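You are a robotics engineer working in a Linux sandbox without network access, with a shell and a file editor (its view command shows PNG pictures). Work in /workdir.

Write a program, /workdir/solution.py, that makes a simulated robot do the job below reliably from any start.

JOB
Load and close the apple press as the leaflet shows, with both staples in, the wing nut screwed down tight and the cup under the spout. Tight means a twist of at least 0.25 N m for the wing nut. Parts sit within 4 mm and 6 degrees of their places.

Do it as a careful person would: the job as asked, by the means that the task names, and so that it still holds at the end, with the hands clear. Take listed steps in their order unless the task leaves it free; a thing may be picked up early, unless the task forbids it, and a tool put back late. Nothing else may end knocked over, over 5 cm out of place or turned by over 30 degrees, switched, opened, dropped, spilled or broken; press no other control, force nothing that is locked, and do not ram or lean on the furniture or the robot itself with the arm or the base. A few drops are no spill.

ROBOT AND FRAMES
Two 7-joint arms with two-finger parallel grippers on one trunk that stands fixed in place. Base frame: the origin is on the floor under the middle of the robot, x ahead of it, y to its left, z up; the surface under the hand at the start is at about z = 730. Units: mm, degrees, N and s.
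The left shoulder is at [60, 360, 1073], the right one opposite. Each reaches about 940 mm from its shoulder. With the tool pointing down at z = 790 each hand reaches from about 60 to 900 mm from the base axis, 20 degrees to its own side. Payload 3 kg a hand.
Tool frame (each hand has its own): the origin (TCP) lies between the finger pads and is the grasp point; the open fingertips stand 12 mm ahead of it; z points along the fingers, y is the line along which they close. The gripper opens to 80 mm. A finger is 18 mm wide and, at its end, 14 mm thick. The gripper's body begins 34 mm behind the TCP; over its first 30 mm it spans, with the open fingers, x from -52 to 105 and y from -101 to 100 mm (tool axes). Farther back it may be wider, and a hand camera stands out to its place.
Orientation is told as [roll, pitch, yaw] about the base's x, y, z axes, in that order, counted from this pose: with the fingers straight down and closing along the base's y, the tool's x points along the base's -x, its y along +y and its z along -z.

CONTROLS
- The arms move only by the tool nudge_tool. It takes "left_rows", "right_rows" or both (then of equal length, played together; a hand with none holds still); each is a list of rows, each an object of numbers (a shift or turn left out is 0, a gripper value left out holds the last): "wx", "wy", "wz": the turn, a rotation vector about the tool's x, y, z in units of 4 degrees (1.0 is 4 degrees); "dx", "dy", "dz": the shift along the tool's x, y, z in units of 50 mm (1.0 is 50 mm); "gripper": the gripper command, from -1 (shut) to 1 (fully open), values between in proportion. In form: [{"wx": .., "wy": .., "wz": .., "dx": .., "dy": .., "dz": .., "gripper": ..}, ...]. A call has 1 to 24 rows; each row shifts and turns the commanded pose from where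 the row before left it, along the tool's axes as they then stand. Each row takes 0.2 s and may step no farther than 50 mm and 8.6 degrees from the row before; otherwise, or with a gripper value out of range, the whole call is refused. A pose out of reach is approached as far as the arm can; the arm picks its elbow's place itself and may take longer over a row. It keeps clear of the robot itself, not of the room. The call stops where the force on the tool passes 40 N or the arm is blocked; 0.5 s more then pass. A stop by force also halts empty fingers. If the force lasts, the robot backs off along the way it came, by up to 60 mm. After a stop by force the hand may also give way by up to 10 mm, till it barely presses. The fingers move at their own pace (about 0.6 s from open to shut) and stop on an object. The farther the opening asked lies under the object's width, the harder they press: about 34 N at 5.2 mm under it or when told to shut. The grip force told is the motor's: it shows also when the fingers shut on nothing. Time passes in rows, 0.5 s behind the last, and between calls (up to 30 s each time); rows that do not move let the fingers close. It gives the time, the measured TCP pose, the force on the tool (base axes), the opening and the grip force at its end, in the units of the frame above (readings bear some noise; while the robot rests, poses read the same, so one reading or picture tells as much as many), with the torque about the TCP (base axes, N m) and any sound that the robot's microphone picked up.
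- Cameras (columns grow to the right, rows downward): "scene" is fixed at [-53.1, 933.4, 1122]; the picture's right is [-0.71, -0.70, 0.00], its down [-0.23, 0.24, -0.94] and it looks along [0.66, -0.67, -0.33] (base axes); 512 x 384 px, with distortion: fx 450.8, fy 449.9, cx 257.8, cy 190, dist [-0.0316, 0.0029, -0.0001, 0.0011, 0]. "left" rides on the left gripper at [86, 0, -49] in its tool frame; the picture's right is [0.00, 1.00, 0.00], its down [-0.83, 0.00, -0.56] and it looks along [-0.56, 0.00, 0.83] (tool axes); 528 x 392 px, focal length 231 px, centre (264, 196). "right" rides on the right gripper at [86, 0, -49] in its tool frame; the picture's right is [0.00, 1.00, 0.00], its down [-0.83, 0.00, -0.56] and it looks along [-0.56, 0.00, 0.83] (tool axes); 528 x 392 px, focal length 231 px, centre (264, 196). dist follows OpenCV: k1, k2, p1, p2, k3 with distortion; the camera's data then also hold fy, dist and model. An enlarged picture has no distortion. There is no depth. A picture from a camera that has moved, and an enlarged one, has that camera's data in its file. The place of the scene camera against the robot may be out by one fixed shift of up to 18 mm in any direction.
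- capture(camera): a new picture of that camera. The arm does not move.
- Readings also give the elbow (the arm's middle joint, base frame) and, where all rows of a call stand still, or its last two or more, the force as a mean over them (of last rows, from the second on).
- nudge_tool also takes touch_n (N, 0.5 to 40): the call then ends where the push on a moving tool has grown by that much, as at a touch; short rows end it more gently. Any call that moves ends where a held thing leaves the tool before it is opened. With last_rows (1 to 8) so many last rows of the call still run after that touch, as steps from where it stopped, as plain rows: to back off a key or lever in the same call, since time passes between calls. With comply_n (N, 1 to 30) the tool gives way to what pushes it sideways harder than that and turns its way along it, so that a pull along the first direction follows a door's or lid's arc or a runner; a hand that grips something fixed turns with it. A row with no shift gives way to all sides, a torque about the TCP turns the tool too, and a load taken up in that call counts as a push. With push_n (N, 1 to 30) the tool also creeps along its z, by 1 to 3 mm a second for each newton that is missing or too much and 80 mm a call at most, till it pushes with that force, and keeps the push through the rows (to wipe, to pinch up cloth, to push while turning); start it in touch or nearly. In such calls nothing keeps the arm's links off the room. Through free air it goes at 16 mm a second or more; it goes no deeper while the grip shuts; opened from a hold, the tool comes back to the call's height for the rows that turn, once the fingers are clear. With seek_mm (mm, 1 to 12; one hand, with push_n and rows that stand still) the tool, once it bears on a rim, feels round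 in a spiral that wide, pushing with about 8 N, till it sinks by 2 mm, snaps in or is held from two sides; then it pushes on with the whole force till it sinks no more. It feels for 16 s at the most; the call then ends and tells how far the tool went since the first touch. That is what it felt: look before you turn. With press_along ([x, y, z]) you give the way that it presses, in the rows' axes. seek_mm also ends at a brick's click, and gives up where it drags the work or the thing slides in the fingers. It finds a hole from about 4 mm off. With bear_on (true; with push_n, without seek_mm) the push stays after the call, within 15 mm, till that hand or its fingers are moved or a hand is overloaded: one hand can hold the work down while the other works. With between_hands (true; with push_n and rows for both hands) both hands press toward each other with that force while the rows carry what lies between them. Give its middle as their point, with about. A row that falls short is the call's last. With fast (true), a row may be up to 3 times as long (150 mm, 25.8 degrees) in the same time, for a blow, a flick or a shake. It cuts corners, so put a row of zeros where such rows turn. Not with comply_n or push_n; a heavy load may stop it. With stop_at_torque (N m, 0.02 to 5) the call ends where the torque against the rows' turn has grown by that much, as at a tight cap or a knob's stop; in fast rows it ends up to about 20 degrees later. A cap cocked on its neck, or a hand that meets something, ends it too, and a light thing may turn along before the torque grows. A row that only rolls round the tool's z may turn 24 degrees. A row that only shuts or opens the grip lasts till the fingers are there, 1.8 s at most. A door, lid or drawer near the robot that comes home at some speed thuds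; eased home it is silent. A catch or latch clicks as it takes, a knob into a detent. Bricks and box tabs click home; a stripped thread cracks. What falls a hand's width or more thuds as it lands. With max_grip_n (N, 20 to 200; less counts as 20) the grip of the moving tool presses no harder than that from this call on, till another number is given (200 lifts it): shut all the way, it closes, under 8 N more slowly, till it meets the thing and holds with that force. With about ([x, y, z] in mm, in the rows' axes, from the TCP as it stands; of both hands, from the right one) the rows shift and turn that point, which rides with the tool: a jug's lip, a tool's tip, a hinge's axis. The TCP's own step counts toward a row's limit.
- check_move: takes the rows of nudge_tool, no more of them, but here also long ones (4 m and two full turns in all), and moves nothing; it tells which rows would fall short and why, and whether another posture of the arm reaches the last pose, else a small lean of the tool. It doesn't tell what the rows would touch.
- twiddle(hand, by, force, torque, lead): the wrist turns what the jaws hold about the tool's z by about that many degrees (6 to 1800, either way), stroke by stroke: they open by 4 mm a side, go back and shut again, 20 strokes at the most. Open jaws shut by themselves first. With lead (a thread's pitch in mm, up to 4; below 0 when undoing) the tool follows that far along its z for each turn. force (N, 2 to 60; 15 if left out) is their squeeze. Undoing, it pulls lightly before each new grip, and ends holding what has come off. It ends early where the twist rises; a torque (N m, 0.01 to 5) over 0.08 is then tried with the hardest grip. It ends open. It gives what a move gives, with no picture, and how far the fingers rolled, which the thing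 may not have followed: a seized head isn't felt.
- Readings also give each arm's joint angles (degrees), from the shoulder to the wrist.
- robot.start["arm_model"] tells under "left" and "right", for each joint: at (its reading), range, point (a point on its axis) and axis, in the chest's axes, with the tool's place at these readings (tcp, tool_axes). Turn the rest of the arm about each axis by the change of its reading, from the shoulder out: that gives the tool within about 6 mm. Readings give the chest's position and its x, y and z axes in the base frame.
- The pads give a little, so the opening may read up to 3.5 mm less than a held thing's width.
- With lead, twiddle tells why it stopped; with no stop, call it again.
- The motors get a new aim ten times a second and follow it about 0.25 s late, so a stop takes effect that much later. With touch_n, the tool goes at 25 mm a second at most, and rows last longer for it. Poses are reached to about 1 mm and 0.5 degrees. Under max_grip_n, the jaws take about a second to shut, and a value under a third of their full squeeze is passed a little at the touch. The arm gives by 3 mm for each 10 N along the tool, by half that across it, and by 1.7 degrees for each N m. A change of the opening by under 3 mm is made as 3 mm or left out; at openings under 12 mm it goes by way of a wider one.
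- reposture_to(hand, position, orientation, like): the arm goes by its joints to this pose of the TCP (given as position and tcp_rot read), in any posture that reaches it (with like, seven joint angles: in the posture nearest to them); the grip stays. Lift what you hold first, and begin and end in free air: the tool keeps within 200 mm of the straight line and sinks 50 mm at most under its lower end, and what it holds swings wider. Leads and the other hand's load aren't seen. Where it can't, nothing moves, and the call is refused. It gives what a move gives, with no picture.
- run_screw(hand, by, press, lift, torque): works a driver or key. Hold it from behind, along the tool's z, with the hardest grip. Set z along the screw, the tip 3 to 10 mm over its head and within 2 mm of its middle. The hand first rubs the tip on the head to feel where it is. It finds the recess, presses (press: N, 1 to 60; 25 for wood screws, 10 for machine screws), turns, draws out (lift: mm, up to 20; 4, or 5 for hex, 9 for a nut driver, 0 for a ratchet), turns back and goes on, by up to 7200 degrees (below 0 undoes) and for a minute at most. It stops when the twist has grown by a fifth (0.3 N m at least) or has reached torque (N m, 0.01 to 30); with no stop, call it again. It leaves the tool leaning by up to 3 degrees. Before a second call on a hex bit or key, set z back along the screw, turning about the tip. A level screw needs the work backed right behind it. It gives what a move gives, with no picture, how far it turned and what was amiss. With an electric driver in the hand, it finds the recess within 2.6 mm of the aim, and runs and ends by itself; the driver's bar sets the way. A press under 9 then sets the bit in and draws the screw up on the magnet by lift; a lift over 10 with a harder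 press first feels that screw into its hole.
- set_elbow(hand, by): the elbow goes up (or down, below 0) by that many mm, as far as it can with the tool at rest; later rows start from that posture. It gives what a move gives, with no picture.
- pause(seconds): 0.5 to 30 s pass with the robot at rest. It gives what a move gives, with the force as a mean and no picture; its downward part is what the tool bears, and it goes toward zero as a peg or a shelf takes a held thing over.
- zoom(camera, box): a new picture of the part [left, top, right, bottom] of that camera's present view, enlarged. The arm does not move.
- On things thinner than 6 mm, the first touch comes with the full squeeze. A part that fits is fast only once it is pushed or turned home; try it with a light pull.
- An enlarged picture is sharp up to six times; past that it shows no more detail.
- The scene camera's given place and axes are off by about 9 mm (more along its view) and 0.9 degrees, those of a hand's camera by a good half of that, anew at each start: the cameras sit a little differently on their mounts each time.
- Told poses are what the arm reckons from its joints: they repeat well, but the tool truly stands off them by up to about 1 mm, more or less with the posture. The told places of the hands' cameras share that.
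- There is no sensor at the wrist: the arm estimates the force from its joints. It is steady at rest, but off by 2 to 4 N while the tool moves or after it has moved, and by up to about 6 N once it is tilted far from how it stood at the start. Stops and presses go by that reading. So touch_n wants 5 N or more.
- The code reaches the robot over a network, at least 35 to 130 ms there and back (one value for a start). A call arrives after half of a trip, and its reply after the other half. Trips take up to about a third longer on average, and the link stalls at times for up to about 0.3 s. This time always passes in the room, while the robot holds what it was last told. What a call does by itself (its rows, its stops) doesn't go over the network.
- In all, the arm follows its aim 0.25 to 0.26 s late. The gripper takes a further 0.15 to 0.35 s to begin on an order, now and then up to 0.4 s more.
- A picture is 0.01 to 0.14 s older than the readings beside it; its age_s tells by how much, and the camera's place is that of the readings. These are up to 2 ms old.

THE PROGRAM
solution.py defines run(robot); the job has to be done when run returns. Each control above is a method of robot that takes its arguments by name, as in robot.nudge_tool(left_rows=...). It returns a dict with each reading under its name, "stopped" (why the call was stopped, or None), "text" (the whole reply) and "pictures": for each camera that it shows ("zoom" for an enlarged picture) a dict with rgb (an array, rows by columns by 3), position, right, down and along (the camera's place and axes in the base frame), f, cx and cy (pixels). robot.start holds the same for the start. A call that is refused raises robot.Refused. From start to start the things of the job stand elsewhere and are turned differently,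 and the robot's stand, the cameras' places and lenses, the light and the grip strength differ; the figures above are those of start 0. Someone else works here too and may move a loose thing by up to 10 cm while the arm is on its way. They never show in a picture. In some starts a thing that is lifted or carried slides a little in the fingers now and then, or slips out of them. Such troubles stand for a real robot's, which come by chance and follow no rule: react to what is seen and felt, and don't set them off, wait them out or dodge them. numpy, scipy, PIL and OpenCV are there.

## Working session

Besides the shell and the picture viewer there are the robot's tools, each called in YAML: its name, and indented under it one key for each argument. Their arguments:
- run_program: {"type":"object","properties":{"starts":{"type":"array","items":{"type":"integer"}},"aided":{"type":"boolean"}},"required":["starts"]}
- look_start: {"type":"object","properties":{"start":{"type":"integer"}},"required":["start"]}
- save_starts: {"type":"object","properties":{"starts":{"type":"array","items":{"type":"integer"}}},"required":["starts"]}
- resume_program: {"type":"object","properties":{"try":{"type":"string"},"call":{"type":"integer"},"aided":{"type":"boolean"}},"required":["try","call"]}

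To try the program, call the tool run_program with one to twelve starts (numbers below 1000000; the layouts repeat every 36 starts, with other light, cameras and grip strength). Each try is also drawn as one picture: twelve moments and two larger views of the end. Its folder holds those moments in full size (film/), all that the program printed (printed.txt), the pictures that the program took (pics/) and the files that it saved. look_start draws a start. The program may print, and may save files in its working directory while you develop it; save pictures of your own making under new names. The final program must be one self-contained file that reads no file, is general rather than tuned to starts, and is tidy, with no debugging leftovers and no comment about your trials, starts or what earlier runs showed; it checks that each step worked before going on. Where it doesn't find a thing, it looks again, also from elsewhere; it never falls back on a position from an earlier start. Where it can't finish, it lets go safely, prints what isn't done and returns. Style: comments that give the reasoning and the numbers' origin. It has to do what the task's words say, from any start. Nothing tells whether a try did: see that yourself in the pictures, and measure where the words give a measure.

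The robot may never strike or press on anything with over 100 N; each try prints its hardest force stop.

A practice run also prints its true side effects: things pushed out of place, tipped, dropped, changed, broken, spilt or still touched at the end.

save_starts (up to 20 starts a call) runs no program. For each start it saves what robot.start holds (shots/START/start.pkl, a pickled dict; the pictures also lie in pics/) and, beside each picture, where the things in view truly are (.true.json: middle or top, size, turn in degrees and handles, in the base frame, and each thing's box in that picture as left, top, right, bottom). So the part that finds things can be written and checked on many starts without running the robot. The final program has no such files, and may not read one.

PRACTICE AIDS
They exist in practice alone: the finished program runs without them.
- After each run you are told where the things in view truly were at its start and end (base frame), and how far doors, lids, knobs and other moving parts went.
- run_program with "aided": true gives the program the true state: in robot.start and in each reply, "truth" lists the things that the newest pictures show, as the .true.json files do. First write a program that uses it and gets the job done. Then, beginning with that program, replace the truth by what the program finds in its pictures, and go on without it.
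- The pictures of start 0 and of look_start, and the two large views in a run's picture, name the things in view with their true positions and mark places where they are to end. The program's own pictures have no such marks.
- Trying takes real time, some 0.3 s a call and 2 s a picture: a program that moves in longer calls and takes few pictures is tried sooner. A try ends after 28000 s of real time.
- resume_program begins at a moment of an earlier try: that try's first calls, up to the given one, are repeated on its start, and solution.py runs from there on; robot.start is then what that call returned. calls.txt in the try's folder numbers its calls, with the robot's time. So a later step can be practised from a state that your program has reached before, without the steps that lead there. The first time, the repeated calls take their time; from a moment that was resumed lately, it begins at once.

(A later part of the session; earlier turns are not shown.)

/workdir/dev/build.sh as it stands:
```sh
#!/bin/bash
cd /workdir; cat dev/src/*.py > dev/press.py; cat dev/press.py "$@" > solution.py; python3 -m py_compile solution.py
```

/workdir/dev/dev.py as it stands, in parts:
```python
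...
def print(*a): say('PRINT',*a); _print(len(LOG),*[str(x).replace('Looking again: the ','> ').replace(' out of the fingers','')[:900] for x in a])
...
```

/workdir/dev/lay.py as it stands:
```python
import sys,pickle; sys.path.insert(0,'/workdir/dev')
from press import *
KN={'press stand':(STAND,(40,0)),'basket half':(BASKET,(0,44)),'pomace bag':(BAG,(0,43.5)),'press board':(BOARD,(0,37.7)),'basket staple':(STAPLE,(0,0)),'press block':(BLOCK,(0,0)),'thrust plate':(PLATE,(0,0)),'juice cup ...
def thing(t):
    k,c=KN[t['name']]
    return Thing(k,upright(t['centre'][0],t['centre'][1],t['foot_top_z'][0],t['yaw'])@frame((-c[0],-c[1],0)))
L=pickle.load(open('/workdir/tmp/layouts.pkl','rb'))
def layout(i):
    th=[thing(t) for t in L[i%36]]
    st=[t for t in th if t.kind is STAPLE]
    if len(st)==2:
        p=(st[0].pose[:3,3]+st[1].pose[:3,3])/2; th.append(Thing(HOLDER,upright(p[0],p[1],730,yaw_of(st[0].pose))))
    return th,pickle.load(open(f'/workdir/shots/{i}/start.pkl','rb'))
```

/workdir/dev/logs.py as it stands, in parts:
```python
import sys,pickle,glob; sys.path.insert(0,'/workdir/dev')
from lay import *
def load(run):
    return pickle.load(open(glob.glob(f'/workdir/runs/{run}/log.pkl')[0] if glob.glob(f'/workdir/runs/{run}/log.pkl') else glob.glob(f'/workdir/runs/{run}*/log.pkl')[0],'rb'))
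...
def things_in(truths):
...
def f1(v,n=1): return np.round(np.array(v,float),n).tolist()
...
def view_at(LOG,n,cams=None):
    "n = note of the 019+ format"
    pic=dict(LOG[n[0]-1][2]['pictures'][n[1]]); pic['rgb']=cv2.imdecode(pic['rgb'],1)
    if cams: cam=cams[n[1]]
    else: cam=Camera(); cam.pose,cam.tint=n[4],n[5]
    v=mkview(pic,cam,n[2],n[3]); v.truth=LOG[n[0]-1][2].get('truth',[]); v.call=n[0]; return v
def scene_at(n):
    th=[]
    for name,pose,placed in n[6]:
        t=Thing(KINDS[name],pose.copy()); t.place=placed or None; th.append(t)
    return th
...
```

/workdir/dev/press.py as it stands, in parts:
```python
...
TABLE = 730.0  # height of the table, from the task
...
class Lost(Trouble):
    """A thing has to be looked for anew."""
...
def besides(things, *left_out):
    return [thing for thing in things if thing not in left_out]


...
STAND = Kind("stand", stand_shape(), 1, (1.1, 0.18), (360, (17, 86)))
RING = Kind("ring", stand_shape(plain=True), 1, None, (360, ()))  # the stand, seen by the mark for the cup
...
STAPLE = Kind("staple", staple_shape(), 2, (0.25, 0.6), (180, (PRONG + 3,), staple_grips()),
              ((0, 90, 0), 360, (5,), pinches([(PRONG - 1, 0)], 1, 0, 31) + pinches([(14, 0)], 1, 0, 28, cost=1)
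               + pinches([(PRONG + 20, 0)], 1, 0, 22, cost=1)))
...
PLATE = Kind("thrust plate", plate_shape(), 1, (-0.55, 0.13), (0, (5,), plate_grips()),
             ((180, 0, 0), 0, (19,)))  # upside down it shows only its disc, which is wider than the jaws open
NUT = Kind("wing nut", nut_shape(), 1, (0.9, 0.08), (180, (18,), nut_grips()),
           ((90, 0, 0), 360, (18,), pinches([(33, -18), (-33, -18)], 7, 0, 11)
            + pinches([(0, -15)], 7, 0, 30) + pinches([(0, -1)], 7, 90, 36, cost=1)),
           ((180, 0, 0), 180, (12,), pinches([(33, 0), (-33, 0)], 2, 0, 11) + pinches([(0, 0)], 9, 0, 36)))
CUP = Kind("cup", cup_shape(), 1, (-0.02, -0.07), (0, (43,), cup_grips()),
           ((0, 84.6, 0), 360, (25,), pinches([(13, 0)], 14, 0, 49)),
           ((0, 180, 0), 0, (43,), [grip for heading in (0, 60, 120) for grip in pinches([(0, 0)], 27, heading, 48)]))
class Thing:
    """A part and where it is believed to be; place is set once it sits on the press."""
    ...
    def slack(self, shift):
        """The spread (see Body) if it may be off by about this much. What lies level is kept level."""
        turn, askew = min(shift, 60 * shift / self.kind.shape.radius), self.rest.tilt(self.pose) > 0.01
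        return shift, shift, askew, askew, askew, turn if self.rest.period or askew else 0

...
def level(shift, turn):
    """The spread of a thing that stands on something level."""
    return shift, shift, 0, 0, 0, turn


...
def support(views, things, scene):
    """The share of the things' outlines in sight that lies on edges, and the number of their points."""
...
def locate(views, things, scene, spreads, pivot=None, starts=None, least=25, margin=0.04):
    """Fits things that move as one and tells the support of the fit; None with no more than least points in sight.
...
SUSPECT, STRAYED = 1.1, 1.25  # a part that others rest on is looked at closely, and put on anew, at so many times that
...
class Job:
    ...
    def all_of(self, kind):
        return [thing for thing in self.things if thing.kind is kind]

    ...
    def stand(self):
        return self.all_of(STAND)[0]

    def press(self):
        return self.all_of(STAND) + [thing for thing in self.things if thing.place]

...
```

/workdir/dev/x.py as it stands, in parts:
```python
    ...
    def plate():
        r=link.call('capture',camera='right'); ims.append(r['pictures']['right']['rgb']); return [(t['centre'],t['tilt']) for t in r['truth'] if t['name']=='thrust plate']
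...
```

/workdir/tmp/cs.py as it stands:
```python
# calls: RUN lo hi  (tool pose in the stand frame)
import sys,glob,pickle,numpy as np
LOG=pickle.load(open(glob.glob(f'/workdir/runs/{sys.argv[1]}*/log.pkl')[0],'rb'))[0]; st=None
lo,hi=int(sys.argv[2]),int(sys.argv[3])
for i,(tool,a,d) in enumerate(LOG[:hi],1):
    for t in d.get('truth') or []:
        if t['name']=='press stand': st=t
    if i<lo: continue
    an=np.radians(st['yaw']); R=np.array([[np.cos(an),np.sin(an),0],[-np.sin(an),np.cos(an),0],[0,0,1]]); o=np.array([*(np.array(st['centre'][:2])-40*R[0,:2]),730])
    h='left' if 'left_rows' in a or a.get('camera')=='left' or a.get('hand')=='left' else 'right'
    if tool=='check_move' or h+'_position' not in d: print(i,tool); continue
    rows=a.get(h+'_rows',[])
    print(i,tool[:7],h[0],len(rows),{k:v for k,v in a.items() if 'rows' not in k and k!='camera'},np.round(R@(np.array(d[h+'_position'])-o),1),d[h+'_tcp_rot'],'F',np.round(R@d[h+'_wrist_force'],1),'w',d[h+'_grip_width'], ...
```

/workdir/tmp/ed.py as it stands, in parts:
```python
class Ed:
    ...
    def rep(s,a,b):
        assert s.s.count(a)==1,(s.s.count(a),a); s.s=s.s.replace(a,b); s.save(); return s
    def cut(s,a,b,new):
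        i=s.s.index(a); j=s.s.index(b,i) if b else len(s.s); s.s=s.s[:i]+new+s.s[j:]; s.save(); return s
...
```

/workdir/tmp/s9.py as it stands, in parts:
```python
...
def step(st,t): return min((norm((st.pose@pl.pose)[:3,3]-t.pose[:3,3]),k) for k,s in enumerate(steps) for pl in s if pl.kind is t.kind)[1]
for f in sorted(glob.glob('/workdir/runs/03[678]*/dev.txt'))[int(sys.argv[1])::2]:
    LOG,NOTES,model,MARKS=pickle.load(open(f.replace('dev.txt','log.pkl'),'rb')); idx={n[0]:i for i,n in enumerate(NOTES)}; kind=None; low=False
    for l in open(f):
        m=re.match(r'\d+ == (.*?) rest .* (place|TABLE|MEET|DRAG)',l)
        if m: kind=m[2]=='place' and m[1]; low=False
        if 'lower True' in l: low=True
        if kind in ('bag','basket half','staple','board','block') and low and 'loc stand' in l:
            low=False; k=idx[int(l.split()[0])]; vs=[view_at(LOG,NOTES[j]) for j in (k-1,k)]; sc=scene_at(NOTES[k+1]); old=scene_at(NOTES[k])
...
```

```bash
cd /workdir; export OMP_NUM_THREADS=1 OPENBLAS_NUM_THREADS=1; cat > tmp/r9.py <<'EOF'
import sys,re; sys.path.insert(0,'/workdir/dev')
from logs import *
for f in sorted(glob.glob('/workdir/runs/03[678]*/dev.txt')):
    LOG,NOTES,model,MARKS=pickle.load(open(f.replace('dev.txt','log.pkl'),'rb')); idx={n[0]:i for i,n in enumerate(NOTES)}; kind=None; low=False
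    for l in open(f):
        m=re.match(r'\d+ == (.*?) rest .* (place|TABLE|MEET|DRAG)',l)
        if m: kind=m[2]=='place' and m[1]; low=False
        if 'lower True' in l: low=True
        if kind=='cup' and low and 'loc stand' in l:
            low=False; k=idx[int(l.split()[0])]; vs=[view_at(LOG,NOTES[j]) for j in (k-1,k)]; sc=scene_at(NOTES[k])
            st=[t for t in sc if t.kind is STAND][0]; cup=[t for t in sc if t.kind is CUP][0]; press=[st]+[t for t in sc if t.place]
            locate(vs,press,sc,[level(.8,.25),level(2.5,1)],st.pose,least=60)
            ring=Thing(RING,st.pose); s=locate(vs,[ring],besides(sc,st),[level(2,0)],least=60); n=support(vs,[ring],besides(sc,st))[1]
            locate(vs,[cup],sc,[cup.slack(3)]); tr=things_in([v.truth for v in vs]); ts=[t for t in tr if t.kind is STAND][0]; tc=[t for t in tr if t.kind is CUP][0]
            off=lambda a,b: f1((inv(a.pose)@b.pose)[:2,3]-[146,0])
            print(f.split('/')[-2],'stand',off(st,cup),'ring',off(ring,cup),s and round(s,2),n,'true',off(ts,tc))
EOF
python3 tmp/r9.py
```

```text
036_start181 stand [0.1, -0.3] ring [0.0, -0.2] 0.9 328 true [-0.6, 1.3]
036_start184 stand [0.1, 0.2] ring [0.3, 0.1] 0.89 315 true [-0.1, 0.7]
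036_start185 stand [0.9, -0.4] ring [0.9, -0.4] 0.91 332 true [1.1, -0.6]
036_start188 stand [0.6, -0.6] ring [-0.8, -0.5] 0.91 278 true [-1.8, -1.3]
036_start190 stand [-0.6, 0.3] ring [-0.3, 0.3] 0.87 286 true [-0.5, 1.0]
036_start193 stand [-0.4, 1.1] ring [-0.4, 0.8] 0.91 241 true [0.1, 0.2]
037_start195 stand [1.0, -0.4] ring [-0.4, -0.8] 0.85 288 true [-0.2, -1.7]
037_start197 stand [0.1, 0.1] ring [-0.2, 0.2] 0.89 237 true [0.3, -1.3]
037_start198 stand [0.1, -0.1] ring [-0.1, -0.2] 0.84 237 true [0.0, -0.0]
037_start200 stand [1.6, 0.1] ring [0.9, -0.0] 0.86 352 true [0.0, 0.2]
038_start183 stand [0.9, -0.4] ring [-0.1, -0.3] 0.75 345 true [-0.6, -0.5]
038_start187 stand [-0.3, -0.3] ring [-0.1, -0.3] 0.9 252 true [0.0, -2.0]
038_start189 stand [0.9, 0.7] ring [0.7, 0.6] 0.85 258 true [0.1, 1.3]
038_start191 stand [0.0, 0.5] ring [-0.2, 0.1] 0.87 329 true [-1.0, 1.0]
038_start192 stand [2.9, 0.3] ring [1.4, 0.1] 0.88 311 true [1.0, -0.7]
038_start194 stand [-0.2, -0.6] ring [0.0, -0.3] 0.75 329 true [0.0, 0.0]
038_start196 stand [-0.4, -0.7] ring [-0.6, -0.8] 0.86 311 true [-0.7, -0.7]
038_start199 stand [3.5, -1.3] ring [2.1, -1.0] 0.73 281 true [1.3, -0.3]
038_start199 stand [0.6, -1.2] ring [1.2, -0.6] 0.83 260 true [0.3, -0.1]
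038_start201 stand [1.7, -2.1] ring [0.3, -0.5] 0.84 350 true [-0.1, -1.6]
038_start203 stand [0.2, 0.3] ring [0.1, 0.4] 0.85 348 true [-0.4, 1.8]
038_start205 stand [0.7, -0.2] ring [0.4, -0.2] 0.82 251 true [-0.0, -1.8]
038_start206 stand [-0.1, 0.0] ring [-0.2, 0.1] 0.89 323 true [0.1, 0.3]
```

```bash
cd /workdir; export OMP_NUM_THREADS=1 OPENBLAS_NUM_THREADS=1; python3 - <<'EOF'
import sys; sys.path.insert(0,'tmp')
from ed import Ed
e=Ed('60')
e.rep('''            raise Lost(self.stand)

    def find_press''','''            raise Lost(self.stand)
        if self.placed(NUT):
            # Only the cup is left. From so low down the base's rounded edges mislead by up to 3 mm; the ring does not.
            ring = Thing(RING, self.stand.pose)
            locate(views, [ring], besides(self.things, self.stand), [level(2, 0)], least=60)
            shift = ring.pose @ inv(self.stand.pose)
            for thing in self.press():
                thing.pose = shift @ thing.pose

    def find_press''')
e.cut('''            if goal.place and hand.thing.kind is CUP:
''','''            if goal.place and hand.thing.kind is STAPLE''','')
e.rep('''    def missing(self):''','''    def placed(self, kind):
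        return any(thing.place for thing in self.all_of(kind))

    def missing(self):''')
e.rep("self.press()[1:] if not any(plate.place for plate in self.all_of(PLATE)) else []:","[] if self.placed(PLATE) else self.press()[1:]:")
EOF
./dev/build.sh dev/dev.py; grep -n "goal.stand\|\.stand = " dev/src/*.py; sed -n 1,128p dev/src/30_planning.py
```

```text
dev/src/30_planning.py:201:        self.own, self.place, self.stand = pose, place, stand

# ---------------------------------------------------------------- reach and room

WRIST = 207.0  # behind the TCP, from the arm's model
# Balls of 62 mm radius cover wrist and forearm with some 10 mm to spare:
# so far towards the elbow, and so far to the side of its shell.
BULK, BALLS = 62.0, np.array([(0, 0), (0, 70), (75, 70), (150, 40), (220, 0), (300, 0)])
IMPOSSIBLE = 50.0  # the cost of a frame that the arm cannot reach


class Arm:
    """The arm's kinematics from robot.start["arm_model"], for many postures at a time."""

    def __init__(self, start, hand):
        model = start["arm_model"][hand]
        chest = frame(start["chest position"], np.array(start["chest axes"]).T)
        self.at = np.array(model["at"], float)
        self.low, self.high = np.array(model["range"], float).T
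        self.low[3] = 36  # the elbow's bend at which the arm is fully stretched
        self.points = apply(chest, model["point"])
        self.axes = np.array(model["axis"]) @ chest[:3, :3].T
        self.axes /= norm(self.axes, axis=1)[:, None]
        self.tool = chest @ frame(model["tcp"], Rotation.from_matrix(np.array(model["tool_axes"]).T).as_matrix())
        self.shoulder = self.points[0]
        self.balls = BALLS * [-1, 1] * np.sign(self.axes[4] @ (self.points[5] - self.points[3]))  # the arms are mirrored
        self.columns = np.array([apply(chest, start["arm_model"][side]["point"][0])[:2] for side in HANDS])
        self.easy = np.array([0, 10, 0, 110, 0, 70, (self.low[6] + self.high[6]) / 2])

    def forward(self, joints):
        """The tool's frame, and a point and the direction of each joint's axis."""
        turn, shift = np.tile(np.eye(3), (len(joints), 1, 1)), np.zeros((len(joints), 3))
        points, axes = [], []
        for point, axis, angle in zip(self.points, self.axes, np.radians(joints - self.at).T):
            points.append(turn @ point + shift)
            axes.append(turn @ axis)
            cross = np.cross(np.eye(3), axis)
            turn = turn @ (np.eye(3) + np.sin(angle)[:, None, None] * cross
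                           + (1 - np.cos(angle))[:, None, None] * (cross @ cross))
            shift = points[-1] - turn @ point
        tool = np.tile(np.eye(4), (len(joints), 1, 1))
        tool[:, :3, :3], tool[:, :3, 3] = turn @ self.tool[:3, :3], turn @ self.tool[:3, 3] + shift
        return tool, np.stack(points, 1), np.stack(axes, 1)

    def clear(self, tools):
        """Whether hand and wrist keep off the columns, 180 mm thick, that the two arms stand on."""
        probes = np.array([[0, 100, -70], [0, -100, -70], [110, 0, -50], [0, 0, -WRIST], [0, 0, -WRIST - 70]])
        points = np.einsum("nij,kj->nki", tools[:, :2, :3], probes) + tools[:, None, :2, 3]
        return (norm(points[:, :, None] - self.columns, axis=3).min(2) > [135, 135, 135, 195, 185]).all(1)

    def approach(self, joints, goals, rounds, relax=0.0):
        """Damped least squares towards the goals; relax eases the posture meanwhile.

        Gives the joints and what is left of the way in mm (a degree counts as 5 mm).
        """
        for left in range(rounds, -1, -1):
            tool, points, axes = self.forward(joints)
            turn = Rotation.from_matrix(goals[:, :3, :3] @ tool[:, :3, :3].transpose(0, 2, 1)).as_rotvec()
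            error = np.hstack([(goals[:, :3, 3] - tool[:, :3, 3]) / 300, turn])
            if left == 0:
                return joints, np.where(self.clear(goals), 300 * norm(error, axis=1), np.inf)
            jacobian = np.concatenate([np.cross(axes, tool[:, None, :3, 3] - points) / 300, axes], 2)
            stuck = np.minimum(joints - self.low, self.high - joints) < 0.5
            pull = np.zeros_like(joints)
            if left > 3:
                near = np.clip(25 - (joints - self.low), 0, 25) - np.clip(25 - (self.high - joints), 0, 25)
                pull = relax * np.radians((self.easy - joints) * [0.1, 0.3, 1, 0, 0.15, 0.1, 0] + near)
            weighted = jacobian * np.where(stuck, 0.1, 1)[..., None]
            wanted = error - np.einsum("nji,nj->ni", jacobian, pull)
            gram = jacobian.transpose(0, 2, 1) @ weighted + 3e-4 * np.eye(6)
            step = np.degrees(pull + (weighted @ np.linalg.solve(gram, wanted[..., None]))[..., 0])
            step *= np.minimum(1, 20 / (np.abs(step).max(1, keepdims=True) + 1e-9))
            joints = np.clip(joints + step, self.low, self.high)

    def strain(self, joints, miss, relief):
        """0 for an easy posture, more near the joints' ends or with the forearm near a thing, else infinite."""
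        room = np.minimum(joints - self.low, self.high - joints)
        tight = (np.clip(1 - room / [25, 25, 25, 22, 25, 25, 25], 0, 1) ** 2).max(1)
        elbow_out = np.abs(np.sin(np.radians(joints[:, 1])) * np.sin(np.radians(joints[:, 2])))
        _, points, axes = self.forward(joints)
        gap = relief.distance(points[:, 5, None] + self.balls @ axes[:, 4:6]).min(1) - BULK
        near = 3 * np.clip(1 - gap / 45, 0, 1) ** 2 + np.clip(10 - gap, 0, 14)
        cost = 3 * tight + 1.5 * elbow_out + (joints[:, 4] / 120) ** 2 + near
        return np.where((miss < 1.5) & (room.min(1) > 1.5) & (gap > -4), cost, np.inf)

    def solve(self, goals, relief):
        """An elbow-up posture for each goal, and its strain."""
        goals = np.asarray(goals)
        wrist = goals[:, :3, 3] - WRIST * goals[:, :3, 2] - self.shoulder
        bearing = np.degrees(np.arctan2(wrist[:, 1], wrist[:, 0]))
        heading = np.degrees(np.arctan2(-goals[:, 0, 1], goals[:, 1, 1]))
        seed = np.tile(self.easy, (len(goals), 1))
        seed[:, 0] = bearing * np.sign(self.axes[0, 2])
        seed[:, 6] += wrap((heading - bearing) * np.sign(self.axes[6, 2]) - self.easy[6])
        joints, miss = self.approach(np.clip(seed, self.low + 5, self.high - 5), goals, 30, relax=0.3)
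        return joints, self.strain(joints, miss, relief)

    def follow(self, joints, paths, relief):
        """The last postures and all strains along paths of frames, moving as little as the robot's control does."""
        joints, strains = np.broadcast_to(joints, (len(paths), 7)), []
        for goals in np.asarray(paths).transpose(1, 0, 2, 3):
            joints, miss = self.approach(joints, goals, 3)
            strains.append(self.strain(joints, miss, relief))
        return joints, np.stack(strains, 1)

    def best_way(self, joints, start, path, relief, load):
        """The easiest way from start to a path that the arm then follows: its cost, its frames, the last posture."""
        ways, costs = zip(*ways_over(relief, start, path[0], load))
        postures, strains = self.follow(joints, [way + path for way in ways], relief)
        beyond = np.isinf(strains)
        strains[beyond] = 0
        costs = costs + IMPOSSIBLE * beyond.sum(1) + strains[:, -len(path):].max(1) + 0.3 * strains.max(1)
        best = costs.argmin()
        return costs[best], ways[best], postures[best]

    def roll_room(self, joints):
        """How far the tool can still roll forwards about its z, till the last joint is 30 degrees from its end."""
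        forwards = self.axes[6] @ self.tool[:3, 2] > 0
        return (self.high[6] - joints[6] if forwards else joints[6] - self.low[6]) - 30

    def gate(self, pose):
        """A frame turned like this one, within easy reach and 110 mm above the screw."""
        wrist = (pose[:3, 3] - WRIST * pose[:3, 2] - self.shoulder)[:2]
        pull = wrist * (np.clip(norm(wrist), 330, 520) / norm(wrist) - 1)
        return shifted(at_height(pose, TABLE + SCREW_TOP + 110), *pull)


class Relief:
    """The heights of all things over a grid. Grips come and go vertically, so this is all they need."""
```

```bash
cd /workdir; cat dev/src/10_geometry.py; cat dev/x_scoop.py | head -70
```

```text
"""Loads and closes the apple press with two arms, guided by the hand cameras.

The parts are found in a survey of the table and measured by fitting solid models to
the edges in the pictures. A planner picks hand and grip for each part; the screw
stands high above most places, so the hand mostly has to lean. A part that no grip
takes straight to its place is put down on a free spot first. Each part is looked at
before the grip, in the hand, and in its place. Units: mm, degrees, N.
"""
import itertools
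from collections import Counter
from contextlib import suppress
from dataclasses import dataclass, replace
from functools import cache, cached_property

import cv2
import numpy as np
from numpy.linalg import inv, norm
from scipy.ndimage import maximum_filter1d
from scipy.spatial import ConvexHull, cKDTree
from scipy.spatial.transform import Rotation

HANDS = ("left", "right")
TABLE = 730.0  # height of the table, from the task


class Trouble(Exception):
    """A step did not work. The text tells what was seen or felt; thing is what to take another look at."""

    def __init__(self, text, thing=None):
        super().__init__(text)
        self.thing = thing


class Lost(Trouble):
    """A thing has to be looked for anew."""

    def __init__(self, thing, how="is no longer where it was"):
        super().__init__(f"the {thing.kind.name} {how}", thing)


def besides(things, *left_out):
    return [thing for thing in things if thing not in left_out]


# ---------------------------------------------------------------- frames and solids

def rot(vector):
    return Rotation.from_rotvec(vector, degrees=True).as_matrix()


def rotvec(matrix):
    return Rotation.from_matrix(matrix).as_rotvec(degrees=True)


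def frame(position=(0, 0, 0), axes=np.eye(3)):
    pose = np.eye(4)
    pose[:3, :3], pose[:3, 3] = axes, position
    return pose


def upright(x, y, z, yaw):
    return frame((x, y, z), rot([0, 0, yaw]))


def twist(step):
    """The frame for three shifts and three turns."""
    return frame(step[:3], rot(step[3:6]))


def apply(pose, points):
    return np.asarray(points, float) @ pose[:3, :3].T + pose[:3, 3]


def shifted(pose, x=0.0, y=0.0, z=0.0):
    return frame((x, y, z)) @ pose


def at_height(pose, z):
    return shifted(pose, z=z - pose[2, 3])


def yaw_of(pose):
    return np.degrees(np.arctan2(pose[1, 0] - pose[0, 1], pose[0, 0] + pose[1, 1]))


def tilt_of(pose):
    return np.degrees(np.arccos(np.clip(pose[2, 2], -1, 1)))


def wrap(angle, period=360.0):
    return (angle + period / 2) % period - period / 2


def between(start, end, share):
    turn = rot(share * rotvec(end[:3, :3] @ start[:3, :3].T))
    return frame(start[:3, 3] + share * (end[:3, 3] - start[:3, 3]), turn @ start[:3, :3])


def apart(first, second):
    """Distance and angle between two frames."""
    return norm(first[:3, 3] - second[:3, 3]), norm(rotvec(first[:3, :3].T @ second[:3, :3]))


def box(x0, x1, y0, y1, z0, z1):
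    return np.array(list(itertools.product((x0, x1), (y0, y1), (z0, z1))), float)


def arc(radius, z, first, last, count, x=0.0, y=0.0):
    angle = np.radians(np.linspace(first, last, count))
    return np.c_[x + radius * np.cos(angle), y + radius * np.sin(angle), np.full(count, float(z))]


def circle(radius, z, x=0.0, y=0.0, count=36):
    return arc(radius, z, 0, 360 - 360 / count, count, x, y)


def lathe(profile, x=0.0, y=0.0, count=36):
    return np.vstack([circle(radius, z, x, y, count) for radius, z in profile])


def segment(radius, chord, z, count=19):
    """The outline of the part of a disc that lies beyond y = chord."""
    first = np.degrees(np.arcsin(chord / radius))
    return arc(radius, z, first, 180 - first, count)


class Solid:
    """The convex hull of some points; a plain one hides things but shows no edges."""

    def __init__(self, points, plain=False):
        hull = ConvexHull(points)
        faces = hull.equations
        self.corners = hull.points[hull.vertices]
        self.triangles = hull.points[hull.simplices]
        self.planes = faces[np.unique(np.round(faces, 4), axis=0, return_index=True)[1]]
        self.middle = self.corners.mean(0)
        self.radius = norm(self.corners - self.middle, axis=1).max()
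        edges = [[*hull.points[np.delete(hull.simplices[i], k)], faces[i, :3], faces[j, :3]]
                 for i in range(len(faces)) for k, j in enumerate(hull.neighbors[i])
                 if j > i and faces[i, :3] @ faces[j, :3] < 0.99999 and not plain]
        self.edges = np.array(edges).reshape(-1, 4, 3)  # two ends, two face normals

    def surface(self, gap):
        """Points all over the solid, about gap apart."""
        points = []
        for a, b, c in self.triangles:
            count = int(np.ceil(max(norm(a - b), norm(b - c), norm(c - a)) / gap)) * 2
            i, j = np.tril_indices(count + 1)
            points.append(a + np.outer(i, b - a) / count + np.outer(j, c - b) / count)
        points = np.vstack([self.corners] + points)
        keep = np.unique(np.round(points / gap), axis=0, return_index=True)[1]
        return points[np.union1d(keep, np.arange(len(self.corners)))]


class Shape:
    """Convex solids, and closed lines drawn on their level faces (holes, rims, the cup's ring)."""

    def __init__(self, solids, lines=()):
        self.solids = solids
        self.corners = np.vstack([solid.corners for solid in solids])
        self.middle = (self.corners.min(0) + self.corners.max(0)) / 2
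        self.radius = norm(self.corners - self.middle, axis=1).max()
        drawn = [np.stack([line, np.roll(line, 1, 0), 0 * line + [0, 0, 1], 0 * line], 1) for line in lines]
        self.edges = np.vstack([solid.edges for solid in solids] + drawn)

    def surface(self, gap):
        return np.vstack([solid.surface(gap) for solid in self.solids])

    def reach(self, eye, rays, swell):
        """How far each ray from the eye gets before it meets the shape, grown by swell."""
        reach = np.full(len(rays), np.inf)
        for solid in self.solids:
            middle = solid.middle - eye
            near = np.flatnonzero(middle @ middle - (rays @ middle) ** 2 < (solid.radius + 5) ** 2)
            if len(near):
                slope = rays[near] @ solid.planes[:, :3].T + 1e-12
                cuts = (swell - solid.planes[:, :3] @ eye - solid.planes[:, 3]) / slope
                enters = np.where(slope < 0, cuts, 0).max(1)
                leaves = np.where(slope > 0, cuts, np.inf).min(1)
                reach[near] = np.minimum(reach[near], np.where(enters < leaves, enters, np.inf))
        return reach

    def outline(self, eye, gap):
        """Points on the silhouette and the creases in sight, with their directions.

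        They are gap radians apart as seen from the eye, or more where that gives over 600.
        """
        a, b, first, second = self.edges.transpose(1, 0, 2)
        front, back = ((eye - a) * first).sum(1) > 0, ((eye - a) * second).sum(1) > 0
        shown = (front != back) | (front & ((first * second).sum(1) < 0.5))
        a, b = a[shown], b[shown]
        length = norm(np.cross(a - eye, b - eye), axis=1) / (((a + b) / 2 - eye) ** 2).sum(1)
        ends = np.cumsum(length)
        along = np.arange(gap / 2, ends[-1], max(gap, ends[-1] / 600))
        k = np.searchsorted(ends, along)
        points = b[k] - (b - a)[k] * ((ends[k] - along) / length[k])[:, None]
        distance = norm(points - eye, axis=1)
        seen = self.reach(eye, (points - eye) / distance[:, None], -0.15) > distance - 0.4
        return points[seen], ((b - a) / norm(b - a, axis=1)[:, None])[k[seen]]

    def holds(self, points, swell):
        """Which points lie in the shape, grown by swell."""
        return np.any([(points @ solid.planes[:, :3].T + solid.planes[:, 3]).max(-1) < swell
                       for solid in self.solids], 0)

def run(robot):
    robot.start['arm_model']=AM
    link=Link(robot); h=Hand(link,'right'); f=lambda v:np.round(np.array(v,float),1).tolist(); ims=[]
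    def plate():
        r=link.call('capture',camera='right'); ims.append(r['pictures']['right']['rgb']); return [(t['centre'],t['tilt']) for t in r['truth'] if t['name']=='thrust plate']
    c=np.array(plate()[0][0]); c[2]=730; c[1]-=1.5; print(f(h.reading('tcp_rot')),f(h.joints))
    hd=yaw_of(h.pose@frame(axes=DOWN)); hd=0 if abs(hd)<100 else 180; s=1 if hd==0 else -1
    A=tool_axes(hd,0,38*s)
    def tool(a,z,deep=5.5): return frame(c+[0,a,z],A)@frame((0,40*s,deep-12))
    h.move(shifted(h.pose,z=30)); h.move(tool(-56,80)); h.move(tool(-56,24)); print(h.feel(tool(-56,14.4),step=2.)); h.settle(tool(-56,14.4)); print(plate())
    h.move(tool(-41,14.4),step=2.); print(plate())
    for th in range(10,125,12):
        t=np.radians(th)
        a,z=(17-61*np.cos(t)+14.4*np.sin(t),61*np.sin(t)+14.4*np.cos(t)) if th<28 else (47.6-88*np.cos(t),88*np.sin(t))
        h.move(tool(a+3+th/20,z,5.5+np.clip((th-45)/3,0,8)),step=4.); print(th,plate())
    cv2.imwrite('m.png',np.vstack([np.hstack(ims[i:i+3]) for i in (1,4,7,10)])[...,::-1])
```

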